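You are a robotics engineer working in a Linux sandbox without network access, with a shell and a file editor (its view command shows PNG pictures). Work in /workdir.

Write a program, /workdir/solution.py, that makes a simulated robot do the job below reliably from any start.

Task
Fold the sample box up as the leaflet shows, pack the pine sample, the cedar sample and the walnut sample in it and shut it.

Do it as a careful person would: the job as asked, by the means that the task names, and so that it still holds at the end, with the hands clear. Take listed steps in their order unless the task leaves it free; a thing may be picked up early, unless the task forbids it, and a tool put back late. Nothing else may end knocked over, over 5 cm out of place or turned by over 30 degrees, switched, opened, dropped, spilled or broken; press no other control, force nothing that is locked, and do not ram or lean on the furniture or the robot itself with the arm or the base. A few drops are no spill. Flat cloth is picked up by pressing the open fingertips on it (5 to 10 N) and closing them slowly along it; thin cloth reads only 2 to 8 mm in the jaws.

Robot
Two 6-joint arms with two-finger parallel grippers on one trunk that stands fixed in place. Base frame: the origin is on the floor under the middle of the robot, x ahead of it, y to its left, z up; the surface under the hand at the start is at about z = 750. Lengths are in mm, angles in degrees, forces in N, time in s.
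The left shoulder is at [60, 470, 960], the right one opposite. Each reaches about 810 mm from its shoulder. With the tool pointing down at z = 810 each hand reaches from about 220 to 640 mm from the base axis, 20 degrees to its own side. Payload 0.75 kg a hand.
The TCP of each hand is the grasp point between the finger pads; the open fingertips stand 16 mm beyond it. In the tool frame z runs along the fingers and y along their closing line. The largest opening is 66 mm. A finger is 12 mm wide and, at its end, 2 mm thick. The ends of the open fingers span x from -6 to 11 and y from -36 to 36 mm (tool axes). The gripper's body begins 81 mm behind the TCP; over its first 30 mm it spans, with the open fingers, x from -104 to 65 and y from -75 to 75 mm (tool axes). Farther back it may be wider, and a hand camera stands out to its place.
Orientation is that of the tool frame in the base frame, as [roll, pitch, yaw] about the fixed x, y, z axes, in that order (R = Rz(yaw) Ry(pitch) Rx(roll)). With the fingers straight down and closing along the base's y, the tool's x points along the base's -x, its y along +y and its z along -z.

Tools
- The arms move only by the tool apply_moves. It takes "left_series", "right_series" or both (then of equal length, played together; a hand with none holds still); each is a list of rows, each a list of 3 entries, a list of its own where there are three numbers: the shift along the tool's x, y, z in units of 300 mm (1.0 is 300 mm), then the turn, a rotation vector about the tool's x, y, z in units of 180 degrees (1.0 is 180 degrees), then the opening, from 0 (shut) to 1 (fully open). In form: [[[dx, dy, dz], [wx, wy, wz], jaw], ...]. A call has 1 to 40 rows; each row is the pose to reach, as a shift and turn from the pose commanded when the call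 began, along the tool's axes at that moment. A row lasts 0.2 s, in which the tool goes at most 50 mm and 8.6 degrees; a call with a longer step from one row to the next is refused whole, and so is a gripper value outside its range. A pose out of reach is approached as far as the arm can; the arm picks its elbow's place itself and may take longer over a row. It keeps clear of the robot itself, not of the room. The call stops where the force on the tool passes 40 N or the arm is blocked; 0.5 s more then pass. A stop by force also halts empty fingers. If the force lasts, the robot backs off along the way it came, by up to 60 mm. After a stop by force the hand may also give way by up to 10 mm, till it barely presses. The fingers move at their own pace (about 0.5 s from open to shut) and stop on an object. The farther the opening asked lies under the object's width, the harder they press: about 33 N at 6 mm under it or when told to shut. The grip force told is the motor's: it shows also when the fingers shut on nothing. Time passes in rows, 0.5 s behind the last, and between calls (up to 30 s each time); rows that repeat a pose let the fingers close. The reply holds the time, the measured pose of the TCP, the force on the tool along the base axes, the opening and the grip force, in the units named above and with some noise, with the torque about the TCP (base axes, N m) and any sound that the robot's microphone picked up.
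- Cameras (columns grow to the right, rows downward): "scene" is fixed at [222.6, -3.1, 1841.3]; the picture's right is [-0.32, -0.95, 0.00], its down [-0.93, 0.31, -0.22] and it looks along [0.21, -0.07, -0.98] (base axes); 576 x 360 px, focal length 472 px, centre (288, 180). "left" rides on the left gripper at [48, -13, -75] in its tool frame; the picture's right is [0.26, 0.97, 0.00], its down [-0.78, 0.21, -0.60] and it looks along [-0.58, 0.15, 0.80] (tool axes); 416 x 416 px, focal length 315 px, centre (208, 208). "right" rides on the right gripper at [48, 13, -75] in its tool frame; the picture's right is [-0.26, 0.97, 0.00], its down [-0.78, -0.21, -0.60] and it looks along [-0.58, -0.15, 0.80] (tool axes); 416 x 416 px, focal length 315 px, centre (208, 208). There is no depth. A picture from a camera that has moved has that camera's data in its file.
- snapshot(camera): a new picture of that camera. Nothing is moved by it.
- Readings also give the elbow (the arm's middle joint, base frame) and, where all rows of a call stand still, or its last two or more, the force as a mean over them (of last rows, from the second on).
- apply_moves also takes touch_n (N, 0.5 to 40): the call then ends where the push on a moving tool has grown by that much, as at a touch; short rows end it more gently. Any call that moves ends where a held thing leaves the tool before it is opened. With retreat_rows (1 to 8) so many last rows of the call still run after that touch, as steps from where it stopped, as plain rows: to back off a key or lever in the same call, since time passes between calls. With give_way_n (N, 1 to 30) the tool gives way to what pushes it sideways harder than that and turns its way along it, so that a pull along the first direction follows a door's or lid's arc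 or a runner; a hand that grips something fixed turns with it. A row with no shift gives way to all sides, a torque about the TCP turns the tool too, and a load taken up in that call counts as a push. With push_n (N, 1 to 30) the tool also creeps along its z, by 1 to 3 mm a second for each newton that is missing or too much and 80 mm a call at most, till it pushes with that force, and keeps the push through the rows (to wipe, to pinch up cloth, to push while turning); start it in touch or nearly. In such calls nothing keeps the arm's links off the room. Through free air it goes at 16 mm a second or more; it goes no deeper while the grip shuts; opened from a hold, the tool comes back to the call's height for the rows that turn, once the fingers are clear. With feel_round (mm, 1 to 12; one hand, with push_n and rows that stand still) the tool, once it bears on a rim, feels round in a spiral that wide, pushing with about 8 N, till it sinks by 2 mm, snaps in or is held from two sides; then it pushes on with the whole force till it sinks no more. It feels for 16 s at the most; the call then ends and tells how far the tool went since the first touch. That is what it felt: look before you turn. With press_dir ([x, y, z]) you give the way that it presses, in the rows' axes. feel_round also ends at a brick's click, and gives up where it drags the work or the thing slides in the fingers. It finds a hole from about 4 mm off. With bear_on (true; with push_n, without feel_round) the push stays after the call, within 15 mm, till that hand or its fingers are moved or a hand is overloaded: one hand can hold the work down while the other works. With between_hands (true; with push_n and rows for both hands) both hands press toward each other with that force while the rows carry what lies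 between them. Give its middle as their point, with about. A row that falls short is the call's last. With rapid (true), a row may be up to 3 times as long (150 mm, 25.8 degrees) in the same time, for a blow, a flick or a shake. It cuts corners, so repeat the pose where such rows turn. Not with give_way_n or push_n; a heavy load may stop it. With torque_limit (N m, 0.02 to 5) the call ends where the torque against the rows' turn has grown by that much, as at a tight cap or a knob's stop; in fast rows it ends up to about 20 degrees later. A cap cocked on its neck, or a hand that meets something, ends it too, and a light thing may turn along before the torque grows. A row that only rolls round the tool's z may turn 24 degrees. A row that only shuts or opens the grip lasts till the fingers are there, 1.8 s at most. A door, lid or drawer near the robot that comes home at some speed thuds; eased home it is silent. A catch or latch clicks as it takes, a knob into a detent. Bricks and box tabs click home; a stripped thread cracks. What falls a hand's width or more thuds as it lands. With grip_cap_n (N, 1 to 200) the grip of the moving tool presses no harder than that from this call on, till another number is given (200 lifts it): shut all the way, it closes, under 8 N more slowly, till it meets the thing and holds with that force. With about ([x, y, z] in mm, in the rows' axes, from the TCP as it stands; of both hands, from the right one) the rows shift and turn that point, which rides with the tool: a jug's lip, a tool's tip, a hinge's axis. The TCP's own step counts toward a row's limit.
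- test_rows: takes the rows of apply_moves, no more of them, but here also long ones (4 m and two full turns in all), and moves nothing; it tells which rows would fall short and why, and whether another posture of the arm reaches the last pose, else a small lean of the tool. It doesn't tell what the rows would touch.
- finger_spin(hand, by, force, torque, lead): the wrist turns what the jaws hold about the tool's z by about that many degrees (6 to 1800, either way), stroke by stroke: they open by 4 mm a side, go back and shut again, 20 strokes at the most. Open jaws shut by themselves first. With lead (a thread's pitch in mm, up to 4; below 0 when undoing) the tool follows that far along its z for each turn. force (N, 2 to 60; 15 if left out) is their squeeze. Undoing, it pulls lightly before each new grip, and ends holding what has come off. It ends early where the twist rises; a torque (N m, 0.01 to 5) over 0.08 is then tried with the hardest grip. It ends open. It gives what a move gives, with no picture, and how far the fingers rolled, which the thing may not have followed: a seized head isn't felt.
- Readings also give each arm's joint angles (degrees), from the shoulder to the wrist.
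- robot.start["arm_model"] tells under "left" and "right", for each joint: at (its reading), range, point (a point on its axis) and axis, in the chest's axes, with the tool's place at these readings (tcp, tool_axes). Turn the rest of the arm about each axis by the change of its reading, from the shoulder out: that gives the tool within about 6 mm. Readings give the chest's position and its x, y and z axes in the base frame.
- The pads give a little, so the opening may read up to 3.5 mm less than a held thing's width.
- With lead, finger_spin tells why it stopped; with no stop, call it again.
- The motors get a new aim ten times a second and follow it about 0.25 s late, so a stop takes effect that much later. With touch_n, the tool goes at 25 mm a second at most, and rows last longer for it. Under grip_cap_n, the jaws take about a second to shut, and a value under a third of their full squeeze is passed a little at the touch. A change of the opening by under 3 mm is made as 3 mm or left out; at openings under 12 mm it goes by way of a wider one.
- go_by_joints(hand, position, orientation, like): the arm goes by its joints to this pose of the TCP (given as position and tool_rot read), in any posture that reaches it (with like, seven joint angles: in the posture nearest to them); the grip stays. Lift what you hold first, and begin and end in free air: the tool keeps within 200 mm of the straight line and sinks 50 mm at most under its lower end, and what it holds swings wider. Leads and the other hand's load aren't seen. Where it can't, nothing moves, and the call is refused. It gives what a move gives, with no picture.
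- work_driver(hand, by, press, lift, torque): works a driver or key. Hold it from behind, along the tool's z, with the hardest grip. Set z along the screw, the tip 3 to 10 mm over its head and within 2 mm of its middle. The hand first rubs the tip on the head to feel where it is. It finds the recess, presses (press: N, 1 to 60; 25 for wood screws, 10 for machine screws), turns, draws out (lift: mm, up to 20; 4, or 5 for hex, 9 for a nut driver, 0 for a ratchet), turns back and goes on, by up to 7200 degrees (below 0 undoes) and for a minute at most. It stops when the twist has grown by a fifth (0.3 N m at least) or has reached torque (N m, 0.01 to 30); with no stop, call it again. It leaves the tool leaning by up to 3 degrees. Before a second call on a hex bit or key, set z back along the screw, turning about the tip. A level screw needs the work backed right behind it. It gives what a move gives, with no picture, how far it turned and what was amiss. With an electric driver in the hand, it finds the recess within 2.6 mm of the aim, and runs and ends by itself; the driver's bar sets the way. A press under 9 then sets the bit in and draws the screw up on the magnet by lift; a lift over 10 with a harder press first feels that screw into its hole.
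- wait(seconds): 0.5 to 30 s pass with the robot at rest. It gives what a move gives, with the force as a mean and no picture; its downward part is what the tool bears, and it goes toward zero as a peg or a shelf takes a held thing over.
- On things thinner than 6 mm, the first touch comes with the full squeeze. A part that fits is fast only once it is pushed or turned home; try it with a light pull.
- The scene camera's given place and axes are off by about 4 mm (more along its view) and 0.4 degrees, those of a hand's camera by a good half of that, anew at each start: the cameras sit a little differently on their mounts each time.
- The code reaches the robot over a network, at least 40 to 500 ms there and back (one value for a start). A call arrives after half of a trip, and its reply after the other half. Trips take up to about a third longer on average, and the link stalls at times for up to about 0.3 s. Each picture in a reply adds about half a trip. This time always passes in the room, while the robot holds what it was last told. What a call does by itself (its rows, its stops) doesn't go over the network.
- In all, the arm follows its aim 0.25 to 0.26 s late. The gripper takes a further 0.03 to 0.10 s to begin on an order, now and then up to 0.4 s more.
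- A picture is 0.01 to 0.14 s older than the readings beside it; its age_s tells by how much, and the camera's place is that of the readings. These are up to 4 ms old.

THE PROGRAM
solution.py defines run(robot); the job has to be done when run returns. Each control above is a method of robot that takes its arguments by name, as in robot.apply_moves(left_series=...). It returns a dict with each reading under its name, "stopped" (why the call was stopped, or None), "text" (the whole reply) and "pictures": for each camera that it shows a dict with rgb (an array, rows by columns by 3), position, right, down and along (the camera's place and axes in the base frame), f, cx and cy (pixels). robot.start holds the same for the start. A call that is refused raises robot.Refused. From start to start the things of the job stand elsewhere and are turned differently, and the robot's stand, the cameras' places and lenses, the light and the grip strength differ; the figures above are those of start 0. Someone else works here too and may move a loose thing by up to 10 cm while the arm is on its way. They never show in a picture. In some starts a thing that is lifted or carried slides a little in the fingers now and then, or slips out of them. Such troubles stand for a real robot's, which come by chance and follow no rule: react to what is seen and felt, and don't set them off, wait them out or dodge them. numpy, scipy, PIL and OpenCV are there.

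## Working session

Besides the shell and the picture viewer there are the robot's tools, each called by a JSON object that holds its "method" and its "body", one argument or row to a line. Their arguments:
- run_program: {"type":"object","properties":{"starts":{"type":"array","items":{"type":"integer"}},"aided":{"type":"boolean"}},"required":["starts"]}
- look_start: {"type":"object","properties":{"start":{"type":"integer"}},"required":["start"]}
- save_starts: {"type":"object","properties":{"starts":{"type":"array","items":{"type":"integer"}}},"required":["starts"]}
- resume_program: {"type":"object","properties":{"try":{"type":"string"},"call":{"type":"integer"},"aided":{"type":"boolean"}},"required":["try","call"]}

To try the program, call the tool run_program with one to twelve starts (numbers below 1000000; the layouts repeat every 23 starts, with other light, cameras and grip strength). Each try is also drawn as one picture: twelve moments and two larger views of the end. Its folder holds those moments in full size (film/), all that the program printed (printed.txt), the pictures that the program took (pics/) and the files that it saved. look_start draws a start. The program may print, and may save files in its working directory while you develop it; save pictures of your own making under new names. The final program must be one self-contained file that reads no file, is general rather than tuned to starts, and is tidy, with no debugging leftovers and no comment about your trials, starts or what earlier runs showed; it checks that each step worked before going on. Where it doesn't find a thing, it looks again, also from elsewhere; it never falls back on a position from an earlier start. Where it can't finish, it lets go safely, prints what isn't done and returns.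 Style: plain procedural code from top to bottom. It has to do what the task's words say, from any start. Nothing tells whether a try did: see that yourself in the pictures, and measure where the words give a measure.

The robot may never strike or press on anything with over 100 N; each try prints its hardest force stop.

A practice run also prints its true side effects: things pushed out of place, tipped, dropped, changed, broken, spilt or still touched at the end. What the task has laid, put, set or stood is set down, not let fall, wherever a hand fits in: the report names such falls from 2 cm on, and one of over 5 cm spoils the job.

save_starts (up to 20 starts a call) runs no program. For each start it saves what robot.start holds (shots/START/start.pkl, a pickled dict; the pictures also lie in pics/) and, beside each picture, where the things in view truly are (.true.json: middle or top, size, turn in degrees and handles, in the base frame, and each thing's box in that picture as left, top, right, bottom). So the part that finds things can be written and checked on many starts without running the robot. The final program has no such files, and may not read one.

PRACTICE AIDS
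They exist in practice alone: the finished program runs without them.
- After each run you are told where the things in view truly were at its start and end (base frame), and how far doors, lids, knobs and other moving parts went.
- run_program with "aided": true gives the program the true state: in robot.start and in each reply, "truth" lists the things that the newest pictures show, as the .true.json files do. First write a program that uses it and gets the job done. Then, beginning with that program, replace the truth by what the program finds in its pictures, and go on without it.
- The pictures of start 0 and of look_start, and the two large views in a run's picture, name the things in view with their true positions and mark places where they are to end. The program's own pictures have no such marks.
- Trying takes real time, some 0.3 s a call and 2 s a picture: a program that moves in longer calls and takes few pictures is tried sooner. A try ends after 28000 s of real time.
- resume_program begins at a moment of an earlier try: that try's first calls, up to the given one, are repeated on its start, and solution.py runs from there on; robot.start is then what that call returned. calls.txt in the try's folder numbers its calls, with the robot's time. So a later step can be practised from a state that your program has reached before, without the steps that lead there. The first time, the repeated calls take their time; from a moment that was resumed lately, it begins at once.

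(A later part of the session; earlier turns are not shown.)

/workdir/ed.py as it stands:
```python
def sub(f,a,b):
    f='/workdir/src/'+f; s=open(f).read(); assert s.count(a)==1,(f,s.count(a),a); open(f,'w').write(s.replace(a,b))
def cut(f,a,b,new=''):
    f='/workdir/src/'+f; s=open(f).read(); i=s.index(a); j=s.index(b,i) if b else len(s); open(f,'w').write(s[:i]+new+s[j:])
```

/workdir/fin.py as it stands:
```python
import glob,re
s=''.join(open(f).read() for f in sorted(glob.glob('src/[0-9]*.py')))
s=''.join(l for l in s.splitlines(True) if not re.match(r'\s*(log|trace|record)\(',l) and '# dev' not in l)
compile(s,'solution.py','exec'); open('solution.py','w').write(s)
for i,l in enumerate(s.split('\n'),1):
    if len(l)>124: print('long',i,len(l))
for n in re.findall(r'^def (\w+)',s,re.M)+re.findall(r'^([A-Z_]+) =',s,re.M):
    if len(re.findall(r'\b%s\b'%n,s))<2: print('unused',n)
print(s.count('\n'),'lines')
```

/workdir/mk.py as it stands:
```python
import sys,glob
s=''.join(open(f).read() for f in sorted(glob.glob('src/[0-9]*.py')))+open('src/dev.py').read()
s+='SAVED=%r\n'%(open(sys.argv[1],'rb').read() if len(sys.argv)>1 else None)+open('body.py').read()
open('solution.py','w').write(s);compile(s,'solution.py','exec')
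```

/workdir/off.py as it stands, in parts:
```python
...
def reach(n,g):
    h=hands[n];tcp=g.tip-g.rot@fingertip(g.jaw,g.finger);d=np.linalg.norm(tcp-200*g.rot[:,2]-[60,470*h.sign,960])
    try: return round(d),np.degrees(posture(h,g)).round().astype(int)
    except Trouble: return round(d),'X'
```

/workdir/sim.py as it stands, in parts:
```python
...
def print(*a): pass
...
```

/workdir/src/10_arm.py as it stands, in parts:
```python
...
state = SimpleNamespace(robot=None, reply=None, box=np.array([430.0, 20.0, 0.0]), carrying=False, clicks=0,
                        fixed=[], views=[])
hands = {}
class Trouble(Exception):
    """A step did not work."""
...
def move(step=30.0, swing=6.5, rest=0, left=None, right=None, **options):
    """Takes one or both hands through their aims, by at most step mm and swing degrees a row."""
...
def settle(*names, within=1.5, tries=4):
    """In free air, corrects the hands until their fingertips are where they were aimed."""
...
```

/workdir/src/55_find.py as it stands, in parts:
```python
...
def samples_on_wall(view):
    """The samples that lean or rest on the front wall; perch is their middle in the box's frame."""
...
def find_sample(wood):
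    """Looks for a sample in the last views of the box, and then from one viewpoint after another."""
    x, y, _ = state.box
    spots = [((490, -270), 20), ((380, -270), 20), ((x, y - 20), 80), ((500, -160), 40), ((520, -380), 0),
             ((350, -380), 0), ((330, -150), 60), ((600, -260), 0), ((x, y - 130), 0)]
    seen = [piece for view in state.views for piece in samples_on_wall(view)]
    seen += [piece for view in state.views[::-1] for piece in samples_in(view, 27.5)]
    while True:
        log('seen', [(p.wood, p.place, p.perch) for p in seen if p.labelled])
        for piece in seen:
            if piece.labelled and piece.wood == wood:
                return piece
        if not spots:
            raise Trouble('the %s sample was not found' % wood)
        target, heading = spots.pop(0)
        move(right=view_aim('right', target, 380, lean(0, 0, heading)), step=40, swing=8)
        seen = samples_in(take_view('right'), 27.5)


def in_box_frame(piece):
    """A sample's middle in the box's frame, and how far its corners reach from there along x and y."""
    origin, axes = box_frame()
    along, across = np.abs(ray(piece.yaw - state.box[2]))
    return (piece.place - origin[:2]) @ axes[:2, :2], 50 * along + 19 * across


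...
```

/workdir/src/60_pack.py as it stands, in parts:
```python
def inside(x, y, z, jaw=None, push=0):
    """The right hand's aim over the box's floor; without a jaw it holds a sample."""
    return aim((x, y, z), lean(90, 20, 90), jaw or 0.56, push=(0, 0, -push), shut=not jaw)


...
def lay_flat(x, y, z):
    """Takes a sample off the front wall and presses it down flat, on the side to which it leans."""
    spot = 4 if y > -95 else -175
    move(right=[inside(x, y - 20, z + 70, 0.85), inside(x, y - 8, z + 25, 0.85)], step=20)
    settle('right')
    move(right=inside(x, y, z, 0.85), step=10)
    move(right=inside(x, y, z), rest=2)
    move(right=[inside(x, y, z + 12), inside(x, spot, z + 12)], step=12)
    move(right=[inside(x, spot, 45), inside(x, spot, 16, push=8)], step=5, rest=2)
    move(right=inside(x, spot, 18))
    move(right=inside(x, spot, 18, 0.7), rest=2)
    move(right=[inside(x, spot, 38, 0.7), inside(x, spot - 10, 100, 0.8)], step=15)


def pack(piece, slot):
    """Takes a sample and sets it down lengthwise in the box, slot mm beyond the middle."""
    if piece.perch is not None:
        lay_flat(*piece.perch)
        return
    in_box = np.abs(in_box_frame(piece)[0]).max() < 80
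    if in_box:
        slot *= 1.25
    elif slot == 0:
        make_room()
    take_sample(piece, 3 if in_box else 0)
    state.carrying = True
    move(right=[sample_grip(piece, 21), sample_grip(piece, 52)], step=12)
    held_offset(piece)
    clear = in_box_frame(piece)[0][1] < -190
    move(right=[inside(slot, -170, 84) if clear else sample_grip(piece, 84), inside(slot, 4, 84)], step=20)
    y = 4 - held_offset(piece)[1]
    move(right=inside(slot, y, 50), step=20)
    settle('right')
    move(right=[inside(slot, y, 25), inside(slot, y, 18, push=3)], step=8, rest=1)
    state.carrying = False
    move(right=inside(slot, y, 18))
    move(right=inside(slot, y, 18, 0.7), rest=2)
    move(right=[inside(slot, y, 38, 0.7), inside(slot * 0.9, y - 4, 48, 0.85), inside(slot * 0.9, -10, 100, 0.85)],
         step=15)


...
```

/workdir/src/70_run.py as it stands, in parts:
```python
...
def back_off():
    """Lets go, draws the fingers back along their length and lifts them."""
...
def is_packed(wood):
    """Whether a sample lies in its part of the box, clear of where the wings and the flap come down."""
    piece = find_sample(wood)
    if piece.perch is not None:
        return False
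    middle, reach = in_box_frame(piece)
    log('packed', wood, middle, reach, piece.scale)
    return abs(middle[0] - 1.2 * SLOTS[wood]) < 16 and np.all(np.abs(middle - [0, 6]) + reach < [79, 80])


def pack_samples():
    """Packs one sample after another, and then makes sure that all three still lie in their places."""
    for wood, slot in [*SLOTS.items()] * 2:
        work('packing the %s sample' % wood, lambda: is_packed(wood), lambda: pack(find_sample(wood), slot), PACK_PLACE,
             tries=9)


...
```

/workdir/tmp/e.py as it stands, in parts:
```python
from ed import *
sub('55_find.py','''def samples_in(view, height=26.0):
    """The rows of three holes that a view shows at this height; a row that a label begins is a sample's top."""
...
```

```bash
cd /workdir && sed -n 80,140p src/dev.py; grep -n "def place_box" -A42 src/*.py | cut -d- -f3- | head -80; grep -n "SLOTS =\|PACK_PLACE =" src/*
```

```text
    T={}
    for c in cams or('scene',): T.update(things(state.robot.snapshot(camera=c)))
    return {k:state.seen[v] for k,v in NAMES.items() if v in state.seen}
def true_box():
    b=things(state.robot.snapshot(camera='scene'))['sample box']; return np.array([*b['centre'][:2],b['yaw']])
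def anchor(): state.anchor=state.box-true_box()
def cheat():
    state.box=true_box()+state.anchor; folds.update(true_folds())
def keep(tag,*names):
    vs=[take_view(n) for n in names]; T=true_folds('scene',*names)
    pickle.dump((vs,state.box,true_box()+state.anchor,{**folds,**T},hands),open('view_%s.pkl'%tag,'wb'))
def front(tag=''):
    T={}
    for c in('scene','left','right'): T.update(things(state.robot.r.snapshot(camera=c))); state.calls+=1
    f={k:T[v]['now'] for k,v in NAMES.items() if v in T}; b=T.get('sample box')
    a={k:f.get(k,np.nan) for k in('front wall','wall top','inner wall')}
    print('  ',tag,state.calls,*a.values(),'ears',f.get('near front ear'),f.get('far front ear'),'sides',f.get('near side'),f.get('far side'),'tab',on_panel('inner wall',(0,-201,1.5),a)[1:] if np.isfinite(list(a.values())).all() else '','moved',np.array([*b['centre'][:2],b['yaw']])+state.anchor-state.box if b else '')
def where(panel,flat):
    T=things(state.robot.snapshot(camera='scene'))
    if NAMES[panel] in T:
        o,ax=box_frame(); print('  model-truth',panel,on_panel(panel,flat)-(T[NAMES[panel]]['centre']+np.array([*state.anchor[:2],0])-o)@ax)
def resync(*ns):
    for n in ns: adopt_aim(hands[n]); travel(n,raised(hands[n].aim,1))
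def true_samples():
    T={}
    for c in('scene','right'): T.update(things(state.robot.snapshot(camera=c)))
    return {k.split()[0]:np.array([*v['centre'][:2],v['yaw']])+state.anchor*[1,1,0] for k,v in T.items() if k.endswith(' sample')}
ab=lambda k:''.join(w[0] for w in k.split())
def record(tag,share=None):
    T={}
    if tag not in('close','held','found') and 'truth' in state.robot.start: T.update(things(state.robot.r.snapshot(camera='scene'))); state.calls+=1
    for c,p,r,t in SHOTS: T.update(things({'truth':t or []}))
    f={k:T[v]['now'] for k,v in NAMES.items() if v in T}
    b=T.get('sample box'); tb=None if b is None else np.array([*b['centre'][:2],b['yaw']])
    S={k.split()[0]:np.array([*v['centre'],v['yaw'],v['tilt']]) for k,v in T.items() if k.endswith(' sample')}
    state.__dict__.setdefault('samples',{}).update(S)
    if tb is not None and tag=='look' and not hasattr(state,'anchor'): state.anchor=state.box-tb
    RECS.append(dict(tag=tag,step=getattr(state,'step',''),call=state.calls,shots=[s[:3] for s in SHOTS],est=(state.box.copy(),dict(folds)),share=share,box=tb,folds=f,samples=S,anchor=getattr(state,'anchor',None),arms={n:(h.offset,h.mount) for n,h in hands.items()}))
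    SHOTS.clear(); pickle.dump(RECS,open('recs.pkl','wb'))
    if tag!='look': return
    old=state.__dict__.setdefault('told',{})
    if 'wall top' in f and 'inner wall' in f: f={**f,'inner wall':(f['wall top']+f['inner wall'])/2}
    ch=[k for k,v in folds.items() if abs(v-old.get(k,0))>=3 or abs(v-f.get(k,v))>5]; old.update({k:folds[k] for k in ch})
    e='' if tb is None or np.all(np.abs(state.box-state.anchor-tb)<[3,3,1.2]) else 'e%s'%(state.box-state.anchor-tb).round()
    line='%d %s %.2f %d,%d,%.0f %s '%(state.calls,ab(getattr(state,'step','')),share,*state.box,e)+' '.join('%s=%d%s'%(ab(k),round(folds[k]),'(%d)'%round(f[k]) if abs(folds[k]-f.get(k,folds[k]))>3 else '') for k in ch)
    log('==',line); (share<.8 or state.verbose) and print(line); save(str(state.calls),True)
run_all=run
def run(robot):
    begin(robot); state.verbose=False; guarded(job)
src/30_cal.py:83:def place_box(place):
    """Brings the box to a place where both hands reach the parts that are folded next."""
    for slack in [(10, 12, 4)] + [(6, 6, 2.5)] * 4 + [(10, 12, 4)] * 4:
        miss = place - state.box
        if np.all(np.abs(miss) < slack):
            return
        if state.fixed:
            shift_box(place)
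        else:
            slide_box(state.box + miss * min(1, 60 / np.linalg.norm(miss * [1, 1, 3])))
        look()
    raise Trouble('the box could not be slid into place')


TRAY_PLACE = np.array([416.0, 86, 0])
WING_PLACES = {1: np.array([407.0, 60, 10]), -1: np.array([410.0, 35, -14])}
PACK_PLACE = np.array([396.0, 40, 0])
SLOTS = {'pine': 38, 'cedar': -38, 'walnut': 0}
src/30_cal.py:99:PACK_PLACE = np.array([396.0, 40, 0])
src/30_cal.py:100:SLOTS = {'pine': 38, 'cedar': -38, 'walnut': 0}
```

```bash
cd /workdir && python3 - <<'E'
from ed import *
sub('60_pack.py','''    move(right=inside(x, y, z), rest=2)
    move(right=[inside(x, y, z + 12)''','''    move(right=inside(x, y, z), rest=2)
    if state.reply['right_width'] < 20:
        state.wall_clear = True
        raise Trouble('nothing lies on the front wall')
    move(right=[inside(x, y, z + 12)''')
sub('60_pack.py','''def pack(piece, slot):''','''def draw_in(x, y):
    """Draws a sample away from a side wall, with the fingertips pressed on its top."""
    inward = x - np.sign(x) * 24
    move(right=[inside(inward, y, 90, 0.1), inside(x, y, 38, 0.1)], step=20)
    settle('right')
    move(right=[inside(x, y, 29, 0.1, push=8), inside(inward, y, 29, 0.1, push=8)], step=3, rest=1)
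    move(right=[inside(inward, y, 38, 0.1), inside(inward, -10, 100, 0.6)], step=15)


def pack(piece, slot):''')
sub('60_pack.py','''    in_box = np.abs(in_box_frame(piece)[0]).max() < 80
    if in_box:''','''    middle, reach = in_box_frame(piece)
    in_box = np.abs(middle).max() < 80
    if in_box and abs(middle[0]) + reach[0] > 75 and reach[0] < 30:
        draw_in(*middle)
        return
    if in_box:''')
sub('60_pack.py','''    state.carrying = True
''','''    state.carrying, state.wall_clear = True, False
''')
sub('55_find.py','''for piece in samples_on_wall(view)]''','''for piece in samples_on_wall(view) if not state.wall_clear]''')
sub('10_arm.py','''                        fixed=[], views=[])''','''                        fixed=[], views=[], wall_clear=False)''')
E
cat > body.py <<'E'
def job():
    state.verbose=True
    try: pack_samples()
    except Trouble as t: print('STOP',t); back_off()
    print(state.samples, state.box-state.anchor)
E
python3 mk.py runs/089_start307/state_703.pkl; grep -n "^ *70[0-9]" runs/089_start307/calls.txt | cut -c1-100
```

```text
700:700 1434.3 s apply_moves
701:701 1434.8 s snapshot
702:702 1435.5 s snapshot
703:703 1437.4 s snapshot
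704:704 1441.4 s apply_moves
705:705 1441.8 s snapshot
706:706 1443.9 s apply_moves
707:707 1445.0 s apply_moves
708:708 1446.2 s apply_moves
709:709 1447.8 s apply_moves
```

{"method": "resume_program", "body": {
  "try": "089_start307",
  "call": 703,
  "aided": true
}}

```text
start 307: the program ran to its end; ended at 1455 s after 8 calls; force stops 0; side effects: none; picture: runs/090_start307/film.png
truly, at the start (base frame, mm): sample box middle [452.0, 20.0, 751.0], turned 0.0 degrees; pine sample middle [316.0, -282.0, 763.0], turned -103.0 degrees; sample box inside top [452.0, 22.0, 753.0], turned 0.0 degrees; cedar sample middle [440.0, -281.0, 763.0], turned -108.0 degrees; walnut sample middle [534.0, -278.0, 763.0], turned -90.0 degrees; sample box inner wall middle [451.0, -154.0, 751.0], turned to 0.0 degrees (shut 90.0, open 0.0); sample box left side middle [340.0, 21.0, 751.0], turned to 0.0 degrees (shut 90.0, open 0.0); sample box wall top middle [451.0, -126.0, 751.0], turned to -0.0 degrees (shut 90.0, open 0.0); sample box left back ear middle [340.0, 137.0, 751.0], turned to 0.0 degrees (shut 90.0, open 0.0); sample box front wall middle [451.0, -97.0, 751.0], turned to -0.0 degrees (shut 90.0, open 0.0); sample box left front ear middle [339.0, -97.0, 751.0], turned to -0.0 degrees (shut 90.0, open 0.0); sample box back wall middle [452.0, 137.0, 751.0], turned to -0.0 degrees (shut 90.0, open 0.0); sample box right front ear middle [563.0, -98.0, 751.0], turned to -0.0 degrees (shut 90.0, open 0.0); sample box left lid wing middle [351.0, 253.0, 751.0], turned to 0.0 degrees (shut 90.0, open 0.0); sample box lid middle [453.0, 249.0, 751.0], turned to 0.0 degrees (shut 90.0, open 0.0); sample box right side middle [564.0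, 19.0, 751.0], turned to 0.0 degrees (shut 90.0, open 0.0)
truly, at the end (base frame, mm): sample box middle [396.0, 40.0, 751.0], turned 0.0 degrees; pine sample middle [445.0, 32.0, 766.0], turned -90.0 degrees; sample box inside top [396.0, 41.0, 753.0], turned 0.0 degrees; cedar sample middle [347.0, 44.0, 766.0], turned -93.0 degrees; walnut sample middle [398.0, 37.0, 766.0], turned -90.0 degrees; sample box wall top middle [396.0, -49.0, 803.0], turned to 88.9 degrees (shut 90.0, open 0.0); sample box front wall middle [396.0, -52.0, 777.0], turned to 89.4 degrees (shut 90.0, open 0.0); sample box inner wall middle [396.0, -45.0, 777.0], turned to 90.3 degrees (shut 90.0, open 0.0); sample box lid flap middle [395.0, 347.0, 839.0], turned to 59.2 degrees (shut 90.0, open 0.0); sample box right side middle [482.0, 40.0, 777.0], turned to 90.2 degrees (shut 90.0, open 0.0); sample box left lid wing middle [313.0, 259.0, 808.0], turned to 88.9 degrees (shut 90.0, open 0.0); sample box left side middle [309.0, 40.0, 777.0], turned to 89.9 degrees (shut 90.0, open 0.0); sample box lid middle [395.0, 263.0, 788.0], turned to 14.3 degrees (shut 90.0, open 0.0); sample box right lid wing middle [478.0, 259.0, 808.0], turned to 89.6 degrees (shut 90.0, open 0.0); sample box right back ear middle [453.0, 127.0, 777.0], turned to 92.0 degrees (shut 90.0, open 0.0); sample box left back ear middle [337.0, 126.0, 777.0], turned to 93.5 degrees (shut 90.0, open 0.0)
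truly, parts that move: sample box inner wall turns from 90 (shut) to 0 (open) degrees: 0 at the start, 0 to 90.3 on the way, 90.3 at the end; sample box left side turns from 90 (shut) to 0 (open) degrees: 0 at the start, 0 to 89.9 on the way, 89.9 at the end; sample box wall top turns from 90 (shut) to 0 (open) degrees: -0 at the start, -0 to 89.1 on the way, 88.9 at the end; sample box left back ear turns from 90 (shut) to 0 (open) degrees: 0 at the start, 0 to 93.6 on the way, 93.5 at the end; sample box front wall turns from 90 (shut) to 0 (open) degrees: -0 at the start, -0 to 89.4 on the way, 89.4 at the end; sample box left front ear turns from 90 (shut) to 0 (open) degrees: -0 at the start, -0 to -0 on the way, -0 at the end; sample box back wall turns from 90 (shut) to 0 (open) degrees: -0 at the start, -0 to 8 on the way, 6.5 at the end; sample box right front ear turns from 90 (shut) to 0 (open) degrees: -0 at the start, -0 to -0 on the way, -0 at the end
#704 1442s draw_in | r [68 4 44] e[-1. 2.2 5.7] F[-6 -6 2] 9 w6.0/0
#705 1443s settle | r [69 3 37] e[-0.5 0.6 -1.2] F[-13 -15 2] 20 w6.0/0
#706 1447s draw_in | r [58 -5 33] e[12.9 -7. 4.3] F[13 10 7] 18 w5.8/0
#707 1449s draw_in | r [43 -12 94] e[-2.4 -1.6 -6. ] F[2 3 -4] 6 w39.6/0
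#708 1452s look | l [-50 301 370] e[0. 0.6 0.3] F[9 -3 6] 11 w65.6/0 | r [2 -202 268] e[-2.6 -2.1 -2.3] F[6 6 0] 8 w65.6/0
711 ptps 0.89 396,44,0  f=51(59) fw=93(90)
{'pine': array([445.,  32., 766., -90.,   0.]), 'cedar': array([347.,  44., 766., -93.,   0.]), 'walnut': array([398.,  37., 766., -90.,   0.])} [394.9  39.7   0.1]
```

```bash
cd /workdir && sed -i 's/state.verbose=True/state.verbose=False/' body.py && python3 mk.py runs/089_start307/state_450.pkl
```

```text
(no output)
```

{"method": "resume_program", "body": {
  "try": "089_start307",
  "call": 450,
  "aided": true
}}

```text
start 307: the program ran to its end; ended at 1104 s after 68 calls; force stops 0; side effects: none; picture: runs/091_start307/film.png
truly, at the start (base frame, mm): sample box middle [452.0, 20.0, 751.0], turned 0.0 degrees; pine sample middle [316.0, -282.0, 763.0], turned -103.0 degrees; sample box inside top [452.0, 22.0, 753.0], turned 0.0 degrees; cedar sample middle [440.0, -281.0, 763.0], turned -108.0 degrees; walnut sample middle [534.0, -278.0, 763.0], turned -90.0 degrees; sample box inner wall middle [451.0, -154.0, 751.0], turned to 0.0 degrees (shut 90.0, open 0.0); sample box left side middle [340.0, 21.0, 751.0], turned to 0.0 degrees (shut 90.0, open 0.0); sample box wall top middle [451.0, -126.0, 751.0], turned to -0.0 degrees (shut 90.0, open 0.0); sample box left back ear middle [340.0, 137.0, 751.0], turned to 0.0 degrees (shut 90.0, open 0.0); sample box front wall middle [451.0, -97.0, 751.0], turned to -0.0 degrees (shut 90.0, open 0.0); sample box left front ear middle [339.0, -97.0, 751.0], turned to -0.0 degrees (shut 90.0, open 0.0); sample box back wall middle [452.0, 137.0, 751.0], turned to -0.0 degrees (shut 90.0, open 0.0); sample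 box right front ear middle [563.0, -98.0, 751.0], turned to -0.0 degrees (shut 90.0, open 0.0); sample box left lid wing middle [351.0, 253.0, 751.0], turned to 0.0 degrees (shut 90.0, open 0.0); sample box lid middle [453.0, 249.0, 751.0], turned to 0.0 degrees (shut 90.0, open 0.0); sample box right side middle [564.0, 19.0, 751.0], turned to 0.0 degrees (shut 90.0, open 0.0)
truly, at the end (base frame, mm): sample box middle [396.0, 39.0, 751.0], turned -1.0 degrees; pine sample middle [447.0, 36.0, 766.0], turned -88.0 degrees; sample box inside top [396.0, 41.0, 753.0], turned -1.0 degrees; cedar sample middle [344.0, 43.0, 766.0], turned -93.0 degrees; walnut sample middle [396.0, 43.0, 766.0], turned -92.0 degrees; sample box wall top middle [394.0, -49.0, 803.0], turned to 88.8 degrees (shut 90.0, open 0.0); sample box front wall middle [394.0, -52.0, 777.0], turned to 89.4 degrees (shut 90.0, open 0.0); sample box inner wall middle [394.0, -45.0, 778.0], turned to 90.4 degrees (shut 90.0, open 0.0); sample box lid flap middle [403.0, 344.0, 845.0], turned to 59.2 degrees (shut 90.0, open 0.0); sample box left lid wing middle [319.0, 259.0, 811.0], turned to 89.0 degrees (shut 90.0, open 0.0); sample box right side middle [483.0, 37.0, 777.0], turned to 89.9 degrees (shut 90.0, open 0.0); sample box left side middle [310.0, 41.0, 777.0], turned to 89.9 degrees (shut 90.0, open 0.0); sample box lid middle [401.0, 262.0, 792.0], turned to 14.6 degrees (shut 90.0, open 0.0); sample box right lid wing middle [483.0, 255.0, 811.0], turned to 89.6 degrees (shut 90.0, open 0.0); sample box right back ear middle [456.0, 125.0, 777.0], turned to 92.0 degrees (shut 90.0, open 0.0); sample box left back ear middle [340.0, 127.0, 777.0], turned to 93.6 degrees (shut 90.0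, open 0.0)
truly, parts that move: sample box inner wall turns from 90 (shut) to 0 (open) degrees: 0 at the start, 0 to 90.4 on the way, 90.4 at the end; sample box left side turns from 90 (shut) to 0 (open) degrees: 0 at the start, 0 to 89.9 on the way, 89.9 at the end; sample box wall top turns from 90 (shut) to 0 (open) degrees: -0 at the start, -0 to 89.1 on the way, 88.8 at the end; sample box left back ear turns from 90 (shut) to 0 (open) degrees: 0 at the start, 0 to 93.6 on the way, 93.6 at the end; sample box front wall turns from 90 (shut) to 0 (open) degrees: -0 at the start, -0 to 89.4 on the way, 89.4 at the end; sample box left front ear turns from 90 (shut) to 0 (open) degrees: -0 at the start, -0 to -0 on the way, -0 at the end; sample box back wall turns from 90 (shut) to 0 (open) degrees: -0 at the start, -0 to 8 on the way, 7.9 at the end; sample box right front ear turns from 90 (shut) to 0 (open) degrees: -0 at the start, -0 to -0 on the way, -0 at the end
packing the cedar sample: the cedar sample is not where it should be
packing the cedar sample: nothing lies on the front wall
{'pine': array([447.,  36., 766., -88.,   0.]), 'cedar': array([344.,  43., 766., -93.,   0.]), 'walnut': array([396.,  43., 766., -92.,   0.])} [395.5  39.6  -1. ]
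```

```bash
cd /workdir && python3 fin.py && n=$(grep -n "^def on_panel" solution.py | cut -d: -f1) && m=$(grep -n "^def place_box" solution.py | cut -d: -f1) && sed -n "$((n+5)),$((n+400))p" solution.py
```

```text
unused run
1662 lines

# ---------------------------------------------------------------- pictures of the flat blank

def mirrored(lines):
    return lines + [((-b[0], b[1]), (-a[0], a[1])) for a, b in lines]


def along_lines(lines):
    """Points along lines on the blank's upper face, with the normal to the right of each line."""
    points, normals = [], []
    for a, b in np.array(lines, float):
        length = np.linalg.norm(b - a)
        way = (b - a) / length
        for distance in np.linspace(2, length - 2, max(2, int(length / 3))):
            points.append([*(a + way * distance), 3.0])
            normals.append([way[1], -way[0], 0.0])
    return np.array(points), np.array(normals)


HALF_OUTLINE = [(0, -198), (81, -198), (83, -149), (88, -147), (126, -147), (135.5, -127), (137.3, -89), (137.3, 89),
                (135.5, 127), (126, 147), (84, 147), (100, 159), (125.2, 195), (125.2, 292), (83, 309), (77, 317),
                (66, 358.5), (0, 358.5)]
OUTLINE = np.array(HALF_OUTLINE + [(-x, y) for x, y in HALF_OUTLINE[::-1]])
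RIMS = along_lines(mirrored([
    ((0, -198), (29, -198)), ((33, -201), (64, -201)), ((80.8, -198), (82.8, -150)), ((91, -147), (125, -147)),
    ((125.7, -146.4), (136, -126.3)), ((135.5, -126), (135.5, -91)), ((137.3, -88), (137.3, 88)),
    ((135.5, 91), (135.5, 126)), ((136, 126.3), (125.7, 146.4)), ((125, 146.8), (100, 146.8)),
    ((125.1, 195), (125.1, 292)), ((125.5, 292), (83, 309)), ((76.9, 316.7), (65.9, 358.7)),
    ((66, 358.5), (0, 358.5))]))
CREASES = along_lines([((-80, y), (80, y)) for y in (91.6, 142.7, 315.7)] + [((-25, -91.8), (25, -91.8))] + mirrored([
    ((86.4, -85), (86.4, 85)), ((81.8, 150), (81.8, 305)), ((92, 88), (132, 88)), ((92, -87.5), (132, -87.5)),
    ((33, -84.7), (64, -84.7)), ((88.5, -140), (88.5, -95)), ((88.3, 95), (88.3, 140))]))


def take_view(name):
    """A hand camera's picture, as lightness and redness, with what is needed to tell where it was taken from."""
    hand = hands[name]
    picture = call('snapshot', camera=name)['pictures'][name]
    smooth = ndimage.gaussian_filter(picture['rgb'].astype(float), (0.8, 0.8, 0)) + 4
    light = np.log(smooth.sum(2))
    u, _, v = np.linalg.svd(np.array([picture['right'], picture['down'], picture['along']]).T)
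    tcp, rot = read_pose(hand)
    return SimpleNamespace(
        hand=hand, q=read_joints(hand), width=state.reply[name + '_width'],
        place=(np.array(picture['position']) - tcp) @ rot, axes=rot.T @ u @ v,
        f=picture['f'], centre=np.array([picture['cx'], picture['cy']]) - 0.5, rgb=smooth, light=light,
        red=np.log(smooth[..., 0] / smooth[..., 2]), clear=(light > np.percentile(light, 75) - 0.75).astype(float))


def camera_of(view, box=None, offset=None, mount=None):
    """The camera's place and axes in the box's frame."""
    offset = view.hand.offset if offset is None else offset
    mount = view.hand.mount if mount is None else mount
    tcp, rot, _, _ = forward(view.hand, view.q + offset)
    origin, axes = box_frame(box)
    return (tcp + rot @ (view.place + mount[:3]) - origin) @ axes, axes.T @ rot @ spin(mount[3:]) @ view.axes


def project(view, camera, points):
    local = (points - camera[0]) @ camera[1]
    return local[..., :2] / np.maximum(local[..., 2:], 1) * view.f + view.centre


def sample(image, pixels):
    return ndimage.map_coordinates(image, [pixels[..., 1], pixels[..., 0]], order=1)


def match_outline(view, camera, span, turns):
    """The shift and turn of the blank, from where it is thought to lie, at which its rim fits the picture best."""
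    cell, n = 2.0, int(span / 2)
    xs, ys = np.arange(-230 - span, 230 + span, cell), np.arange(-250 - span, 410 + span, cell)
    grid = np.stack([*np.meshgrid(xs, ys), np.full((len(ys), len(xs)), 2.0)], -1)
    pixels = project(view, camera, grid)
    clear = (sample(ndimage.minimum_filter(view.clear, 5), pixels) > 0.99).astype(np.float32)
    red = sample(view.red, pixels).astype(np.float32)
    mean = cv2.blur(red * clear, (13, 13)) / (cv2.blur(clear, (13, 13)) + 1e-3)
    contrast = np.clip((red - mean) / 0.06, -1, 1) * clear
    best = (-np.inf, None)
    for yaw in turns:
        inside = np.zeros(clear.shape, np.uint8)
        corners = (OUTLINE @ turn('z', yaw)[:2, :2].T - [xs[0], ys[0]]) / cell
        cv2.fillPoly(inside, [np.int32(corners * 16)], 1, shift=4)
        inside = inside.astype(np.float32)
        score = cv2.matchTemplate(contrast, (inside - cv2.blur(inside, (13, 13)))[n:-n, n:-n], cv2.TM_CCORR)
        row, column = np.unravel_index(score.argmax(), score.shape)
        if score.max() > best[0]:
            best = score.max(), np.array([(column - n) * cell, (row - n) * cell, yaw])
    return best[1]


def find_lines(view, camera, reach):
    """Points of the flat blank's rim and creases, the pixels where they are seen, and the lines' normals there."""
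    found = []
    across = np.arange(-reach - 4, reach + 4.01, 0.25)
    for (points, normals), is_rim in ((RIMS, True), (CREASES, False)):
        points = points.copy()
        if is_rim:
            points[((camera[0] - points) * normals).sum(1) > 0, 2] = 0
        pixels = project(view, camera, points[:, None] + normals[:, None] * across[None, :, None])
        clear = sample(view.clear, pixels)
        profile = ndimage.uniform_filter1d(sample(view.red if is_rim else view.light, pixels), 3, axis=0)
        if is_rim:
            mean = ndimage.uniform_filter1d(profile, 13, axis=1)
            strength = (mean[:, 10:-22] - mean[:, 22:-10]) / 0.08
        else:
            mean = ndimage.uniform_filter1d(profile, 7, axis=1)
            strength = (np.minimum(profile[:, :-32], profile[:, 32:]) - mean[:, 16:-16]) / 0.02
        peak = strength.argmax(1)
        good = (clear.mean(1) > 0.85) & (clear[:, 0] > 0.9) & (clear[:, -1] > 0.9)
        good &= (strength.max(1) > 1) & (peak > 0) & (peak < strength.shape[1] - 1)
        way = project(view, camera, points + np.cross(normals, [0, 0, 1])) - project(view, camera, points)
        way = way[:, ::-1] * [-1, 1] / (np.linalg.norm(way, axis=1)[:, None] + 1e-9)
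        found.append((points[good], pixels[np.arange(len(peak)), peak + 16][good], way[good]))
    return [np.concatenate(part) for part in zip(*found)]


def line_misses(view, camera, lines):
    return ((project(view, camera, lines[0]) - lines[1]) * lines[2]).sum(1)


def share_matched(view, camera, lines):
    """The share of the blank's rim and creases, as far as they are in view, that meets the lines seen."""
    pixels = project(view, camera, np.r_[RIMS[0], CREASES[0]])
    shown = np.sum(sample(ndimage.minimum_filter(view.clear, 7), pixels) > 0.9)
    return np.sum(np.abs(line_misses(view, camera, lines)) < 1) / max(shown, 200)


def fit_camera(view, camera):
    """Draws a camera pose that is nearly right to the flat blank's lines."""
    for reach in (10, 7, 5, 4, 3):
        lines = find_lines(view, camera, reach)

        def misses(change):
            moved = camera[0] + change[:3], spin(change[3:]) @ camera[1]
            return np.r_[line_misses(view, moved, lines), change[:3] * 0.05, change[3:] * 10]
        change = least_squares(misses, np.zeros(6), loss='cauchy', f_scale=reach / 4, x_scale=[3] * 3 + [0.01] * 3).x
        camera = camera[0] + change[:3], spin(change[3:]) @ camera[1]
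    return camera


def lock_on_blank(view, span, turns):
    """The camera pose, free of the arm's readings, from which the flat blank looks as it does in the view, or None.

    The hand may lean by some degrees more or less than it reads, so one lean after another is tried.
    """
    place, axes = camera_of(view)
    best, found = 0.6, None
    for tilt in sorted(itertools.product(range(-9, 10, 3), repeat=2), key=np.linalg.norm)[:37]:
        leant = spin(np.radians([*tilt, 0])) @ axes
        x, y, yaw = match_outline(view, (place, leant), span, turns)
        camera = fit_camera(view, ((place - [x, y, 0]) @ turn('z', yaw), turn('z', -yaw) @ leant))
        lines = find_lines(view, camera, 2.5)
        share = share_matched(view, camera, lines)
        if share > best:
            best, found, view.lines = share, camera, lines
        if share > 0.76:
            break
    return found


def solve_arms(views):
    """Fits the joints' zero errors, the cameras' seats and the blank's place to the lines seen."""
    spread = np.r_[np.radians([0.5, 0.5, 0.5, 3, 1.5, 4]), 1.5, 1.5, 3.5, np.radians([0.25] * 3)]
    start = state.box.copy()

    def parts(x, name):
        values = x[3:15] * spread if name == 'left' else x[15:27] * spread
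        return values[:6], values[6:]

    def misses(x):
        return np.concatenate([line_misses(v, camera_of(v, start + x[:3], *parts(x, v.hand.name)), v.lines)
                               for v in views] + [x[3:] * 3, x[:3] * 0.01])
    x = least_squares(misses, np.zeros(27), loss='soft_l1', f_scale=3).x
    x = least_squares(misses, x, loss='cauchy', f_scale=2).x
    state.box = start + x[:3]
    for name, hand in hands.items():
        hand.offset, hand.mount = parts(x, name)


def view_aim(name, target, distance, rot):
    """The aim at which a hand's camera looks from a distance at a point of the table."""
    sign = hands[name].sign
    camera = np.array([*target, TABLE]) - rot @ [-0.58, 0.15 * sign, 0.8] * distance
    return room_aim(camera + rot @ (fingertip(1, 0) - [48, -13 * sign, -75]), rot, 1.0)


# ---------------------------------------------------------------- pictures of the partly folded box

def both_halves(half):
    return half + [(-x, y) for x, y in half[::-1]]


def shapes_of_panels():
    shapes = {'floor': both_halves([(86.5, -91.5), (86.5, 91.5)]),
              'front wall': both_halves([(87.5, -142.6), (87.5, -91.5)]),
              'wall top': both_halves([(83, -149.5), (83, -142.6)]),
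              'inner wall': both_halves([(80.8, -198), (82.8, -149.5)]),
              'back wall': both_halves([(87.5, 91.5), (87.5, 142.6)]),
              'lid': both_halves([(81.6, 142.6), (81.6, 316)]), 'flap': both_halves([(77, 316), (66, 358.5)])}
    ear = [(88.7, 88), (135.5, 88), (135.5, 127), (125.6, 146.8), (88.7, 146.8)]
    for name, corners in (('side', [(86.5, -88), (137.3, -88), (137.3, 88), (86.5, 88)]), ('back ear', ear),
                          ('front ear', [(x, -y) for x, y in ear[::-1]]),
                          ('wing', [(81.6, 149), (100, 159), (110, 173), (125.2, 195), (125.2, 292), (81.6, 309.5)])):
        shapes['far ' + name], shapes['near ' + name] = corners, [(-x, y) for x, y in corners[::-1]]
    return {name: np.array(shapes[name], float) for name in ['floor', *PANELS]}


def edges_of_panels():
    """Points along the panels' edges; hinge tells which crease a point lies on, 0 for a cut edge."""
    rows = []
    for index, (name, corners) in enumerate(SHAPES.items()):
        for a, b in zip(corners, np.roll(corners, -1, axis=0)):
            length = np.linalg.norm(b - a)
            hinge = [k for k, (panel, (parent, outward, distance)) in enumerate(PANELS.items(), 1)
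                     if name in (panel, parent) and np.allclose([a, b] @ ray(outward)[0], distance)]
            count = max(1, round(length / (9 if hinge else 5)))
            for share in (np.arange(count) + 0.5) / count:
                rows.append([index, sum(hinge), length / count, *(a + (b - a) * share), *(b - a) / length])
    rows = np.array(rows)
    flat = np.zeros((len(rows), 1))
    return SimpleNamespace(panel=rows[:, 0].astype(int), hinge=rows[:, 1].astype(int), length=rows[:, 2],
                           point=np.c_[rows[:, 3:5], flat], way=np.c_[rows[:, 5:7], flat])


def map_of_panels():
    """Which panel lies at each square millimetre of the flat blank."""
    labels = np.full((600, 300), -1, np.int16)
    for index, corners in enumerate(SHAPES.values()):
        cv2.fillPoly(labels, [np.int32(corners + [150, 220])], index)
    return labels


SHAPES = shapes_of_panels()
EDGES = edges_of_panels()
PANEL_MAP = map_of_panels()
DIRECTIONS = 12


def add_edge_maps(view):
    """How strong and how clear an edge of each direction is at each pixel, and where the own fingers hide the view."""
    x, y = np.meshgrid(*[np.arange(-8, 9.0)] * 2)
    strengths, clear = [], []
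    for angle in np.arange(DIRECTIONS) * 180 / DIRECTIONS:
        along, across = [x * v[0] + y * v[1] for v in ray(angle)]
        kernel = across * np.exp(-across ** 2 / 0.9 - along ** 2 / 14)
        kernel /= (kernel * across).sum()
        strength = np.hypot(cv2.filter2D(view.light, -1, kernel), 2 * cv2.filter2D(view.red, -1, kernel))
        peak = cv2.dilate(strength, np.uint8((np.abs(along) < 0.8) & (np.abs(across) < 2.2)))
        strengths.append(strength)
        clear.append(strength ** 2 / (strength ** 2 + 0.022 ** 2) * (strength / (peak + 1e-6)) ** 2)
    view.strength, view.edge = np.float32(strengths), np.float32(clear)
    view.near_edge = np.array([cv2.GaussianBlur(cv2.dilate(m, np.ones((3, 3))), (0, 0), 0.7) for m in view.edge])
    view.camera, view.change = camera_of(view), np.zeros(6)
    view.free = np.pad(np.ones(np.subtract(view.light.shape, 8), np.uint8), 4)
    lens = view.place + view.hand.mount[:3], spin(view.hand.mount[3:]) @ view.axes
    for side in (-1, 1):
        finger = [(2.8 + x * (6 + 0.31 * back), side * (view.width / 2 + y), 17 - back)
                  for back in (0, 30, 62) for x in (-1, 1) for y in (-1, 4 + 0.42 * back)]
        cv2.fillConvexPoly(view.free, cv2.convexHull(np.int32(project(view, lens, np.array(finger)))), 0)
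    table = np.percentile(view.red[view.clear > 0], 15)
    view.card = np.float32(np.clip((view.red - table - 0.18) / 0.1, -1, 1) * view.free)


def pose_box(angles):
    """The panels' frames, and the edge points with their directions and the panels' normals, at the given folds."""
    frames = all_frames(angles)
    origins, axes = np.array([f[0] for f in frames.values()]), np.array([f[1] for f in frames.values()])
    own = axes[EDGES.panel]
    bent = np.array([True] + [abs(angles.get(panel, angles['inner wall'])) > 30 for panel in PANELS])
    return SimpleNamespace(origins=origins, axes=axes, normal=own[:, :, 2], shown=bent[EDGES.hinge],
                           point=origins[EDGES.panel] + np.einsum('nij,nj->ni', own, EDGES.point),
                           way=np.einsum('nij,nj->ni', own, EDGES.way))


def edges_in_view(view, camera, box):
    """For the outer and the inner face of the card: the edge points' pixels, and which of them can be seen."""
    points = np.array([box.point, box.point + 3 * box.normal])
    toward = camera[0] - box.point
    inner = (toward * box.normal).sum(1) > 1.5
    cut = (EDGES.hinge == 0) & ((toward * np.cross(box.way, box.normal)).sum(1) > 0)
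    seen = np.array([~inner | cut, (inner | cut) & (EDGES.hinge == 0)]) & box.shown
    eye = np.einsum('pj,pjk->pk', camera[0] - box.origins, box.axes)[:, None]
    ends = (points[seen] - box.origins[:, None]) @ box.axes
    share = (ends[..., 2] - 1.5) / (ends[..., 2] - eye[..., 2] + 1e-9)
    hit = np.clip(ends + (eye - ends) * share[..., None] + [150, 220, 0], 0, [299, 599, 0]).astype(int)
    index = np.arange(len(SHAPES))[:, None]
    hides = (share > 0.003) & (share < 1) & (PANEL_MAP[hit[..., 1], hit[..., 0]] == index)
    seen[seen] = ~(hides & (np.array([EDGES.panel] * 2)[seen] != index)).any(0)
    pixels = project(view, camera, points)
    cell = np.clip(pixels.round().astype(int), 0, len(view.free) - 1)
    way = project(view, camera, box.point + box.way) - pixels[0]
    size = np.linalg.norm(way, axis=1) + 1e-9
    return SimpleNamespace(
        points=points, pixels=pixels, seen=seen & (view.free[cell[..., 1], cell[..., 0]] > 0),
        direction=np.int64(np.arctan2(way[:, 1], way[:, 0]) / np.pi * DIRECTIONS + DIRECTIONS + 0.5) % DIRECTIONS,
        across=way[:, ::-1] * [-1, 1] / size[:, None], weight=size * EDGES.length)


def read_maps(maps, direction, pixels):
    direction = np.broadcast_to(direction, pixels.shape[:-1])
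    return ndimage.map_coordinates(maps, [direction, pixels[..., 1], pixels[..., 0]], order=1)


def agreement(views, angles, panels=None):
    """How many pixels of edge the folds put into the pictures, and how many of them meet an edge there.

    Edges that fall on one another count once.
    """
    box, length, met = pose_box(angles), 0, 0
    chosen = np.isin(EDGES.panel, [list(SHAPES).index(panel) for panel in panels]) if panels else True
    for view in views:
        edges = edges_in_view(view, view.camera, box)
        face, index = np.nonzero(edges.seen & chosen)
        pixels, across, weight = edges.pixels[face, index], edges.across[index], edges.weight[index]
        i, j = cKDTree(pixels).query_pairs(12, output_type='ndarray').T
        gap = pixels[j] - pixels[i]
        shared = (np.abs((across[i] * across[j]).sum(1)) > 0.94) * np.maximum(0, 1 - np.hypot(*gap.T) / 12)
        shared *= np.clip(5 - np.abs((gap * across[i]).sum(1)), 0, 1)
        crowd = weight + np.bincount(i, shared * weight[j], len(index)) + np.bincount(j, shared * weight[i], len(index))
        weight = weight / np.maximum(1, crowd / 12)
        length, met = length + weight.sum(), met + weight @ read_maps(view.near_edge, edges.direction[index], pixels)
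    return length, met


def card_covered(views, angles):
    """The area of card, less that of bare table, which the box covers in the pictures at the given folds."""
    frames, area = all_frames(angles), 0
    for view in views:
        cover = np.zeros(view.card.shape, np.uint8)
        for corners, (origin, axes) in zip(SHAPES.values(), frames.values()):
            pixels = project(view, view.camera, origin + corners @ axes[:, :2].T + 1.5 * axes[:, 2])
            cv2.fillPoly(cover, [np.int32(np.clip(pixels, -2000, 2000) * 8)], 1, shift=3)
        area += cv2.mean(view.card, cover)[0] * cv2.countNonZero(cover)
    return area


def scan_folds(views, choices):
    """Sets the folds to the one of the choices that fits the pictures best."""
    scores = [np.dot(agreement(views, {**folds, **choice}), [-0.4, 1]) + 0.08 * card_covered(views, {**folds, **choice})
              for choice in choices]
    folds.update(choices[np.argmax(scores)])


def scan_place(views, panels, span, turns, cell):
    """Moves the box's place to where the given panels fit the pictures best."""
    box = pose_box(folds)
    chosen = np.isin(EDGES.panel, [list(SHAPES).index(panel) for panel in panels]) & (EDGES.hinge == 0)
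    steps = np.arange(-span, span + 1, cell)
    shifts = np.stack(np.meshgrid(steps, steps, [0]), -1).reshape(-1, 1, 3)
    scores = np.zeros((len(turns), len(shifts)))
    for view in views:
        camera = camera_of(view)
        edges = edges_in_view(view, camera, box)
        face, index = [part[::2] for part in np.nonzero(edges.seen & chosen)]
        maps = np.array([cv2.GaussianBlur(cv2.dilate(m, np.ones((3, 3))), (0, 0), cell / 2) for m in view.edge])
        maps = (maps - np.array([cv2.blur(m, (25, 25)) for m in maps])) * view.free
        for score, yaw in zip(scores, turns):
            pixels = project(view, camera, edges.points[face, index] @ turn('z', yaw).T + shifts)
            column, row = np.clip(pixels + 0.5, 0, len(view.free) - 1).astype(int).T
            direction = (edges.direction[index] - round(yaw / 180 * DIRECTIONS)) % DIRECTIONS
            score += edges.weight[index] @ maps[direction[:, None], row, column]
    best, shift = np.unravel_index(scores.argmax(), scores.shape)
    state.box = state.box + [*(box_frame()[1] @ shifts[shift, 0])[:2], turns[best]]


def match_edges(view, box, reach, chosen):
    """Edge points of the model, and for each the pixel and the normal of the picture's edge that lies by it."""
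    edges = edges_in_view(view, view.camera, box)
    index = np.nonzero(edges.seen.any(0) & chosen)[0]
    steps = np.arange(-reach, reach + 0.01, 0.25)
    pixels = edges.pixels[:, index, None] + edges.across[index, None] * steps[:, None]
    strength = read_maps(view.strength, edges.direction[index, None], pixels)
    strength = (np.sqrt(strength) * edges.seen[:, index, None]).sum(0) / edges.seen[:, index].sum(0)[:, None]
    peak = strength.argmax(1)
    good = (strength.max(1) > 0.13) & (peak > 0) & (peak < len(steps) - 1)
    index = index[good]
    return index, edges.pixels[0, index] + edges.across[index] * steps[peak[good], None], edges.across[index]


def fit_box(views, shown, panels, reaches):
    """Fits the panels' folds, and a small correction of each camera's pose, to the edges of those shown."""
    chosen = np.isin(EDGES.panel, [list(SHAPES).index(panel) for panel in shown])
    start = np.array([folds[panel] for panel in panels])

    def apply(x):
        folds.update(zip(panels, start + x[6 * len(views):]))
        for view, change in zip(views, x[:6 * len(views)].reshape(-1, 6)):
            place, axes = camera_of(view)
            twist = spin(change[3:] / 300)
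            view.camera = twist @ place + change[:3], twist @ axes
        return pose_box(folds)

    def misses(x):
        box = apply(x)
        return np.concatenate([((project(view, view.camera, box.point[index]) - pixels) * across).sum(1)
                               for view, (index, pixels, across) in zip(views, matches)] + [x * stiffness])
```

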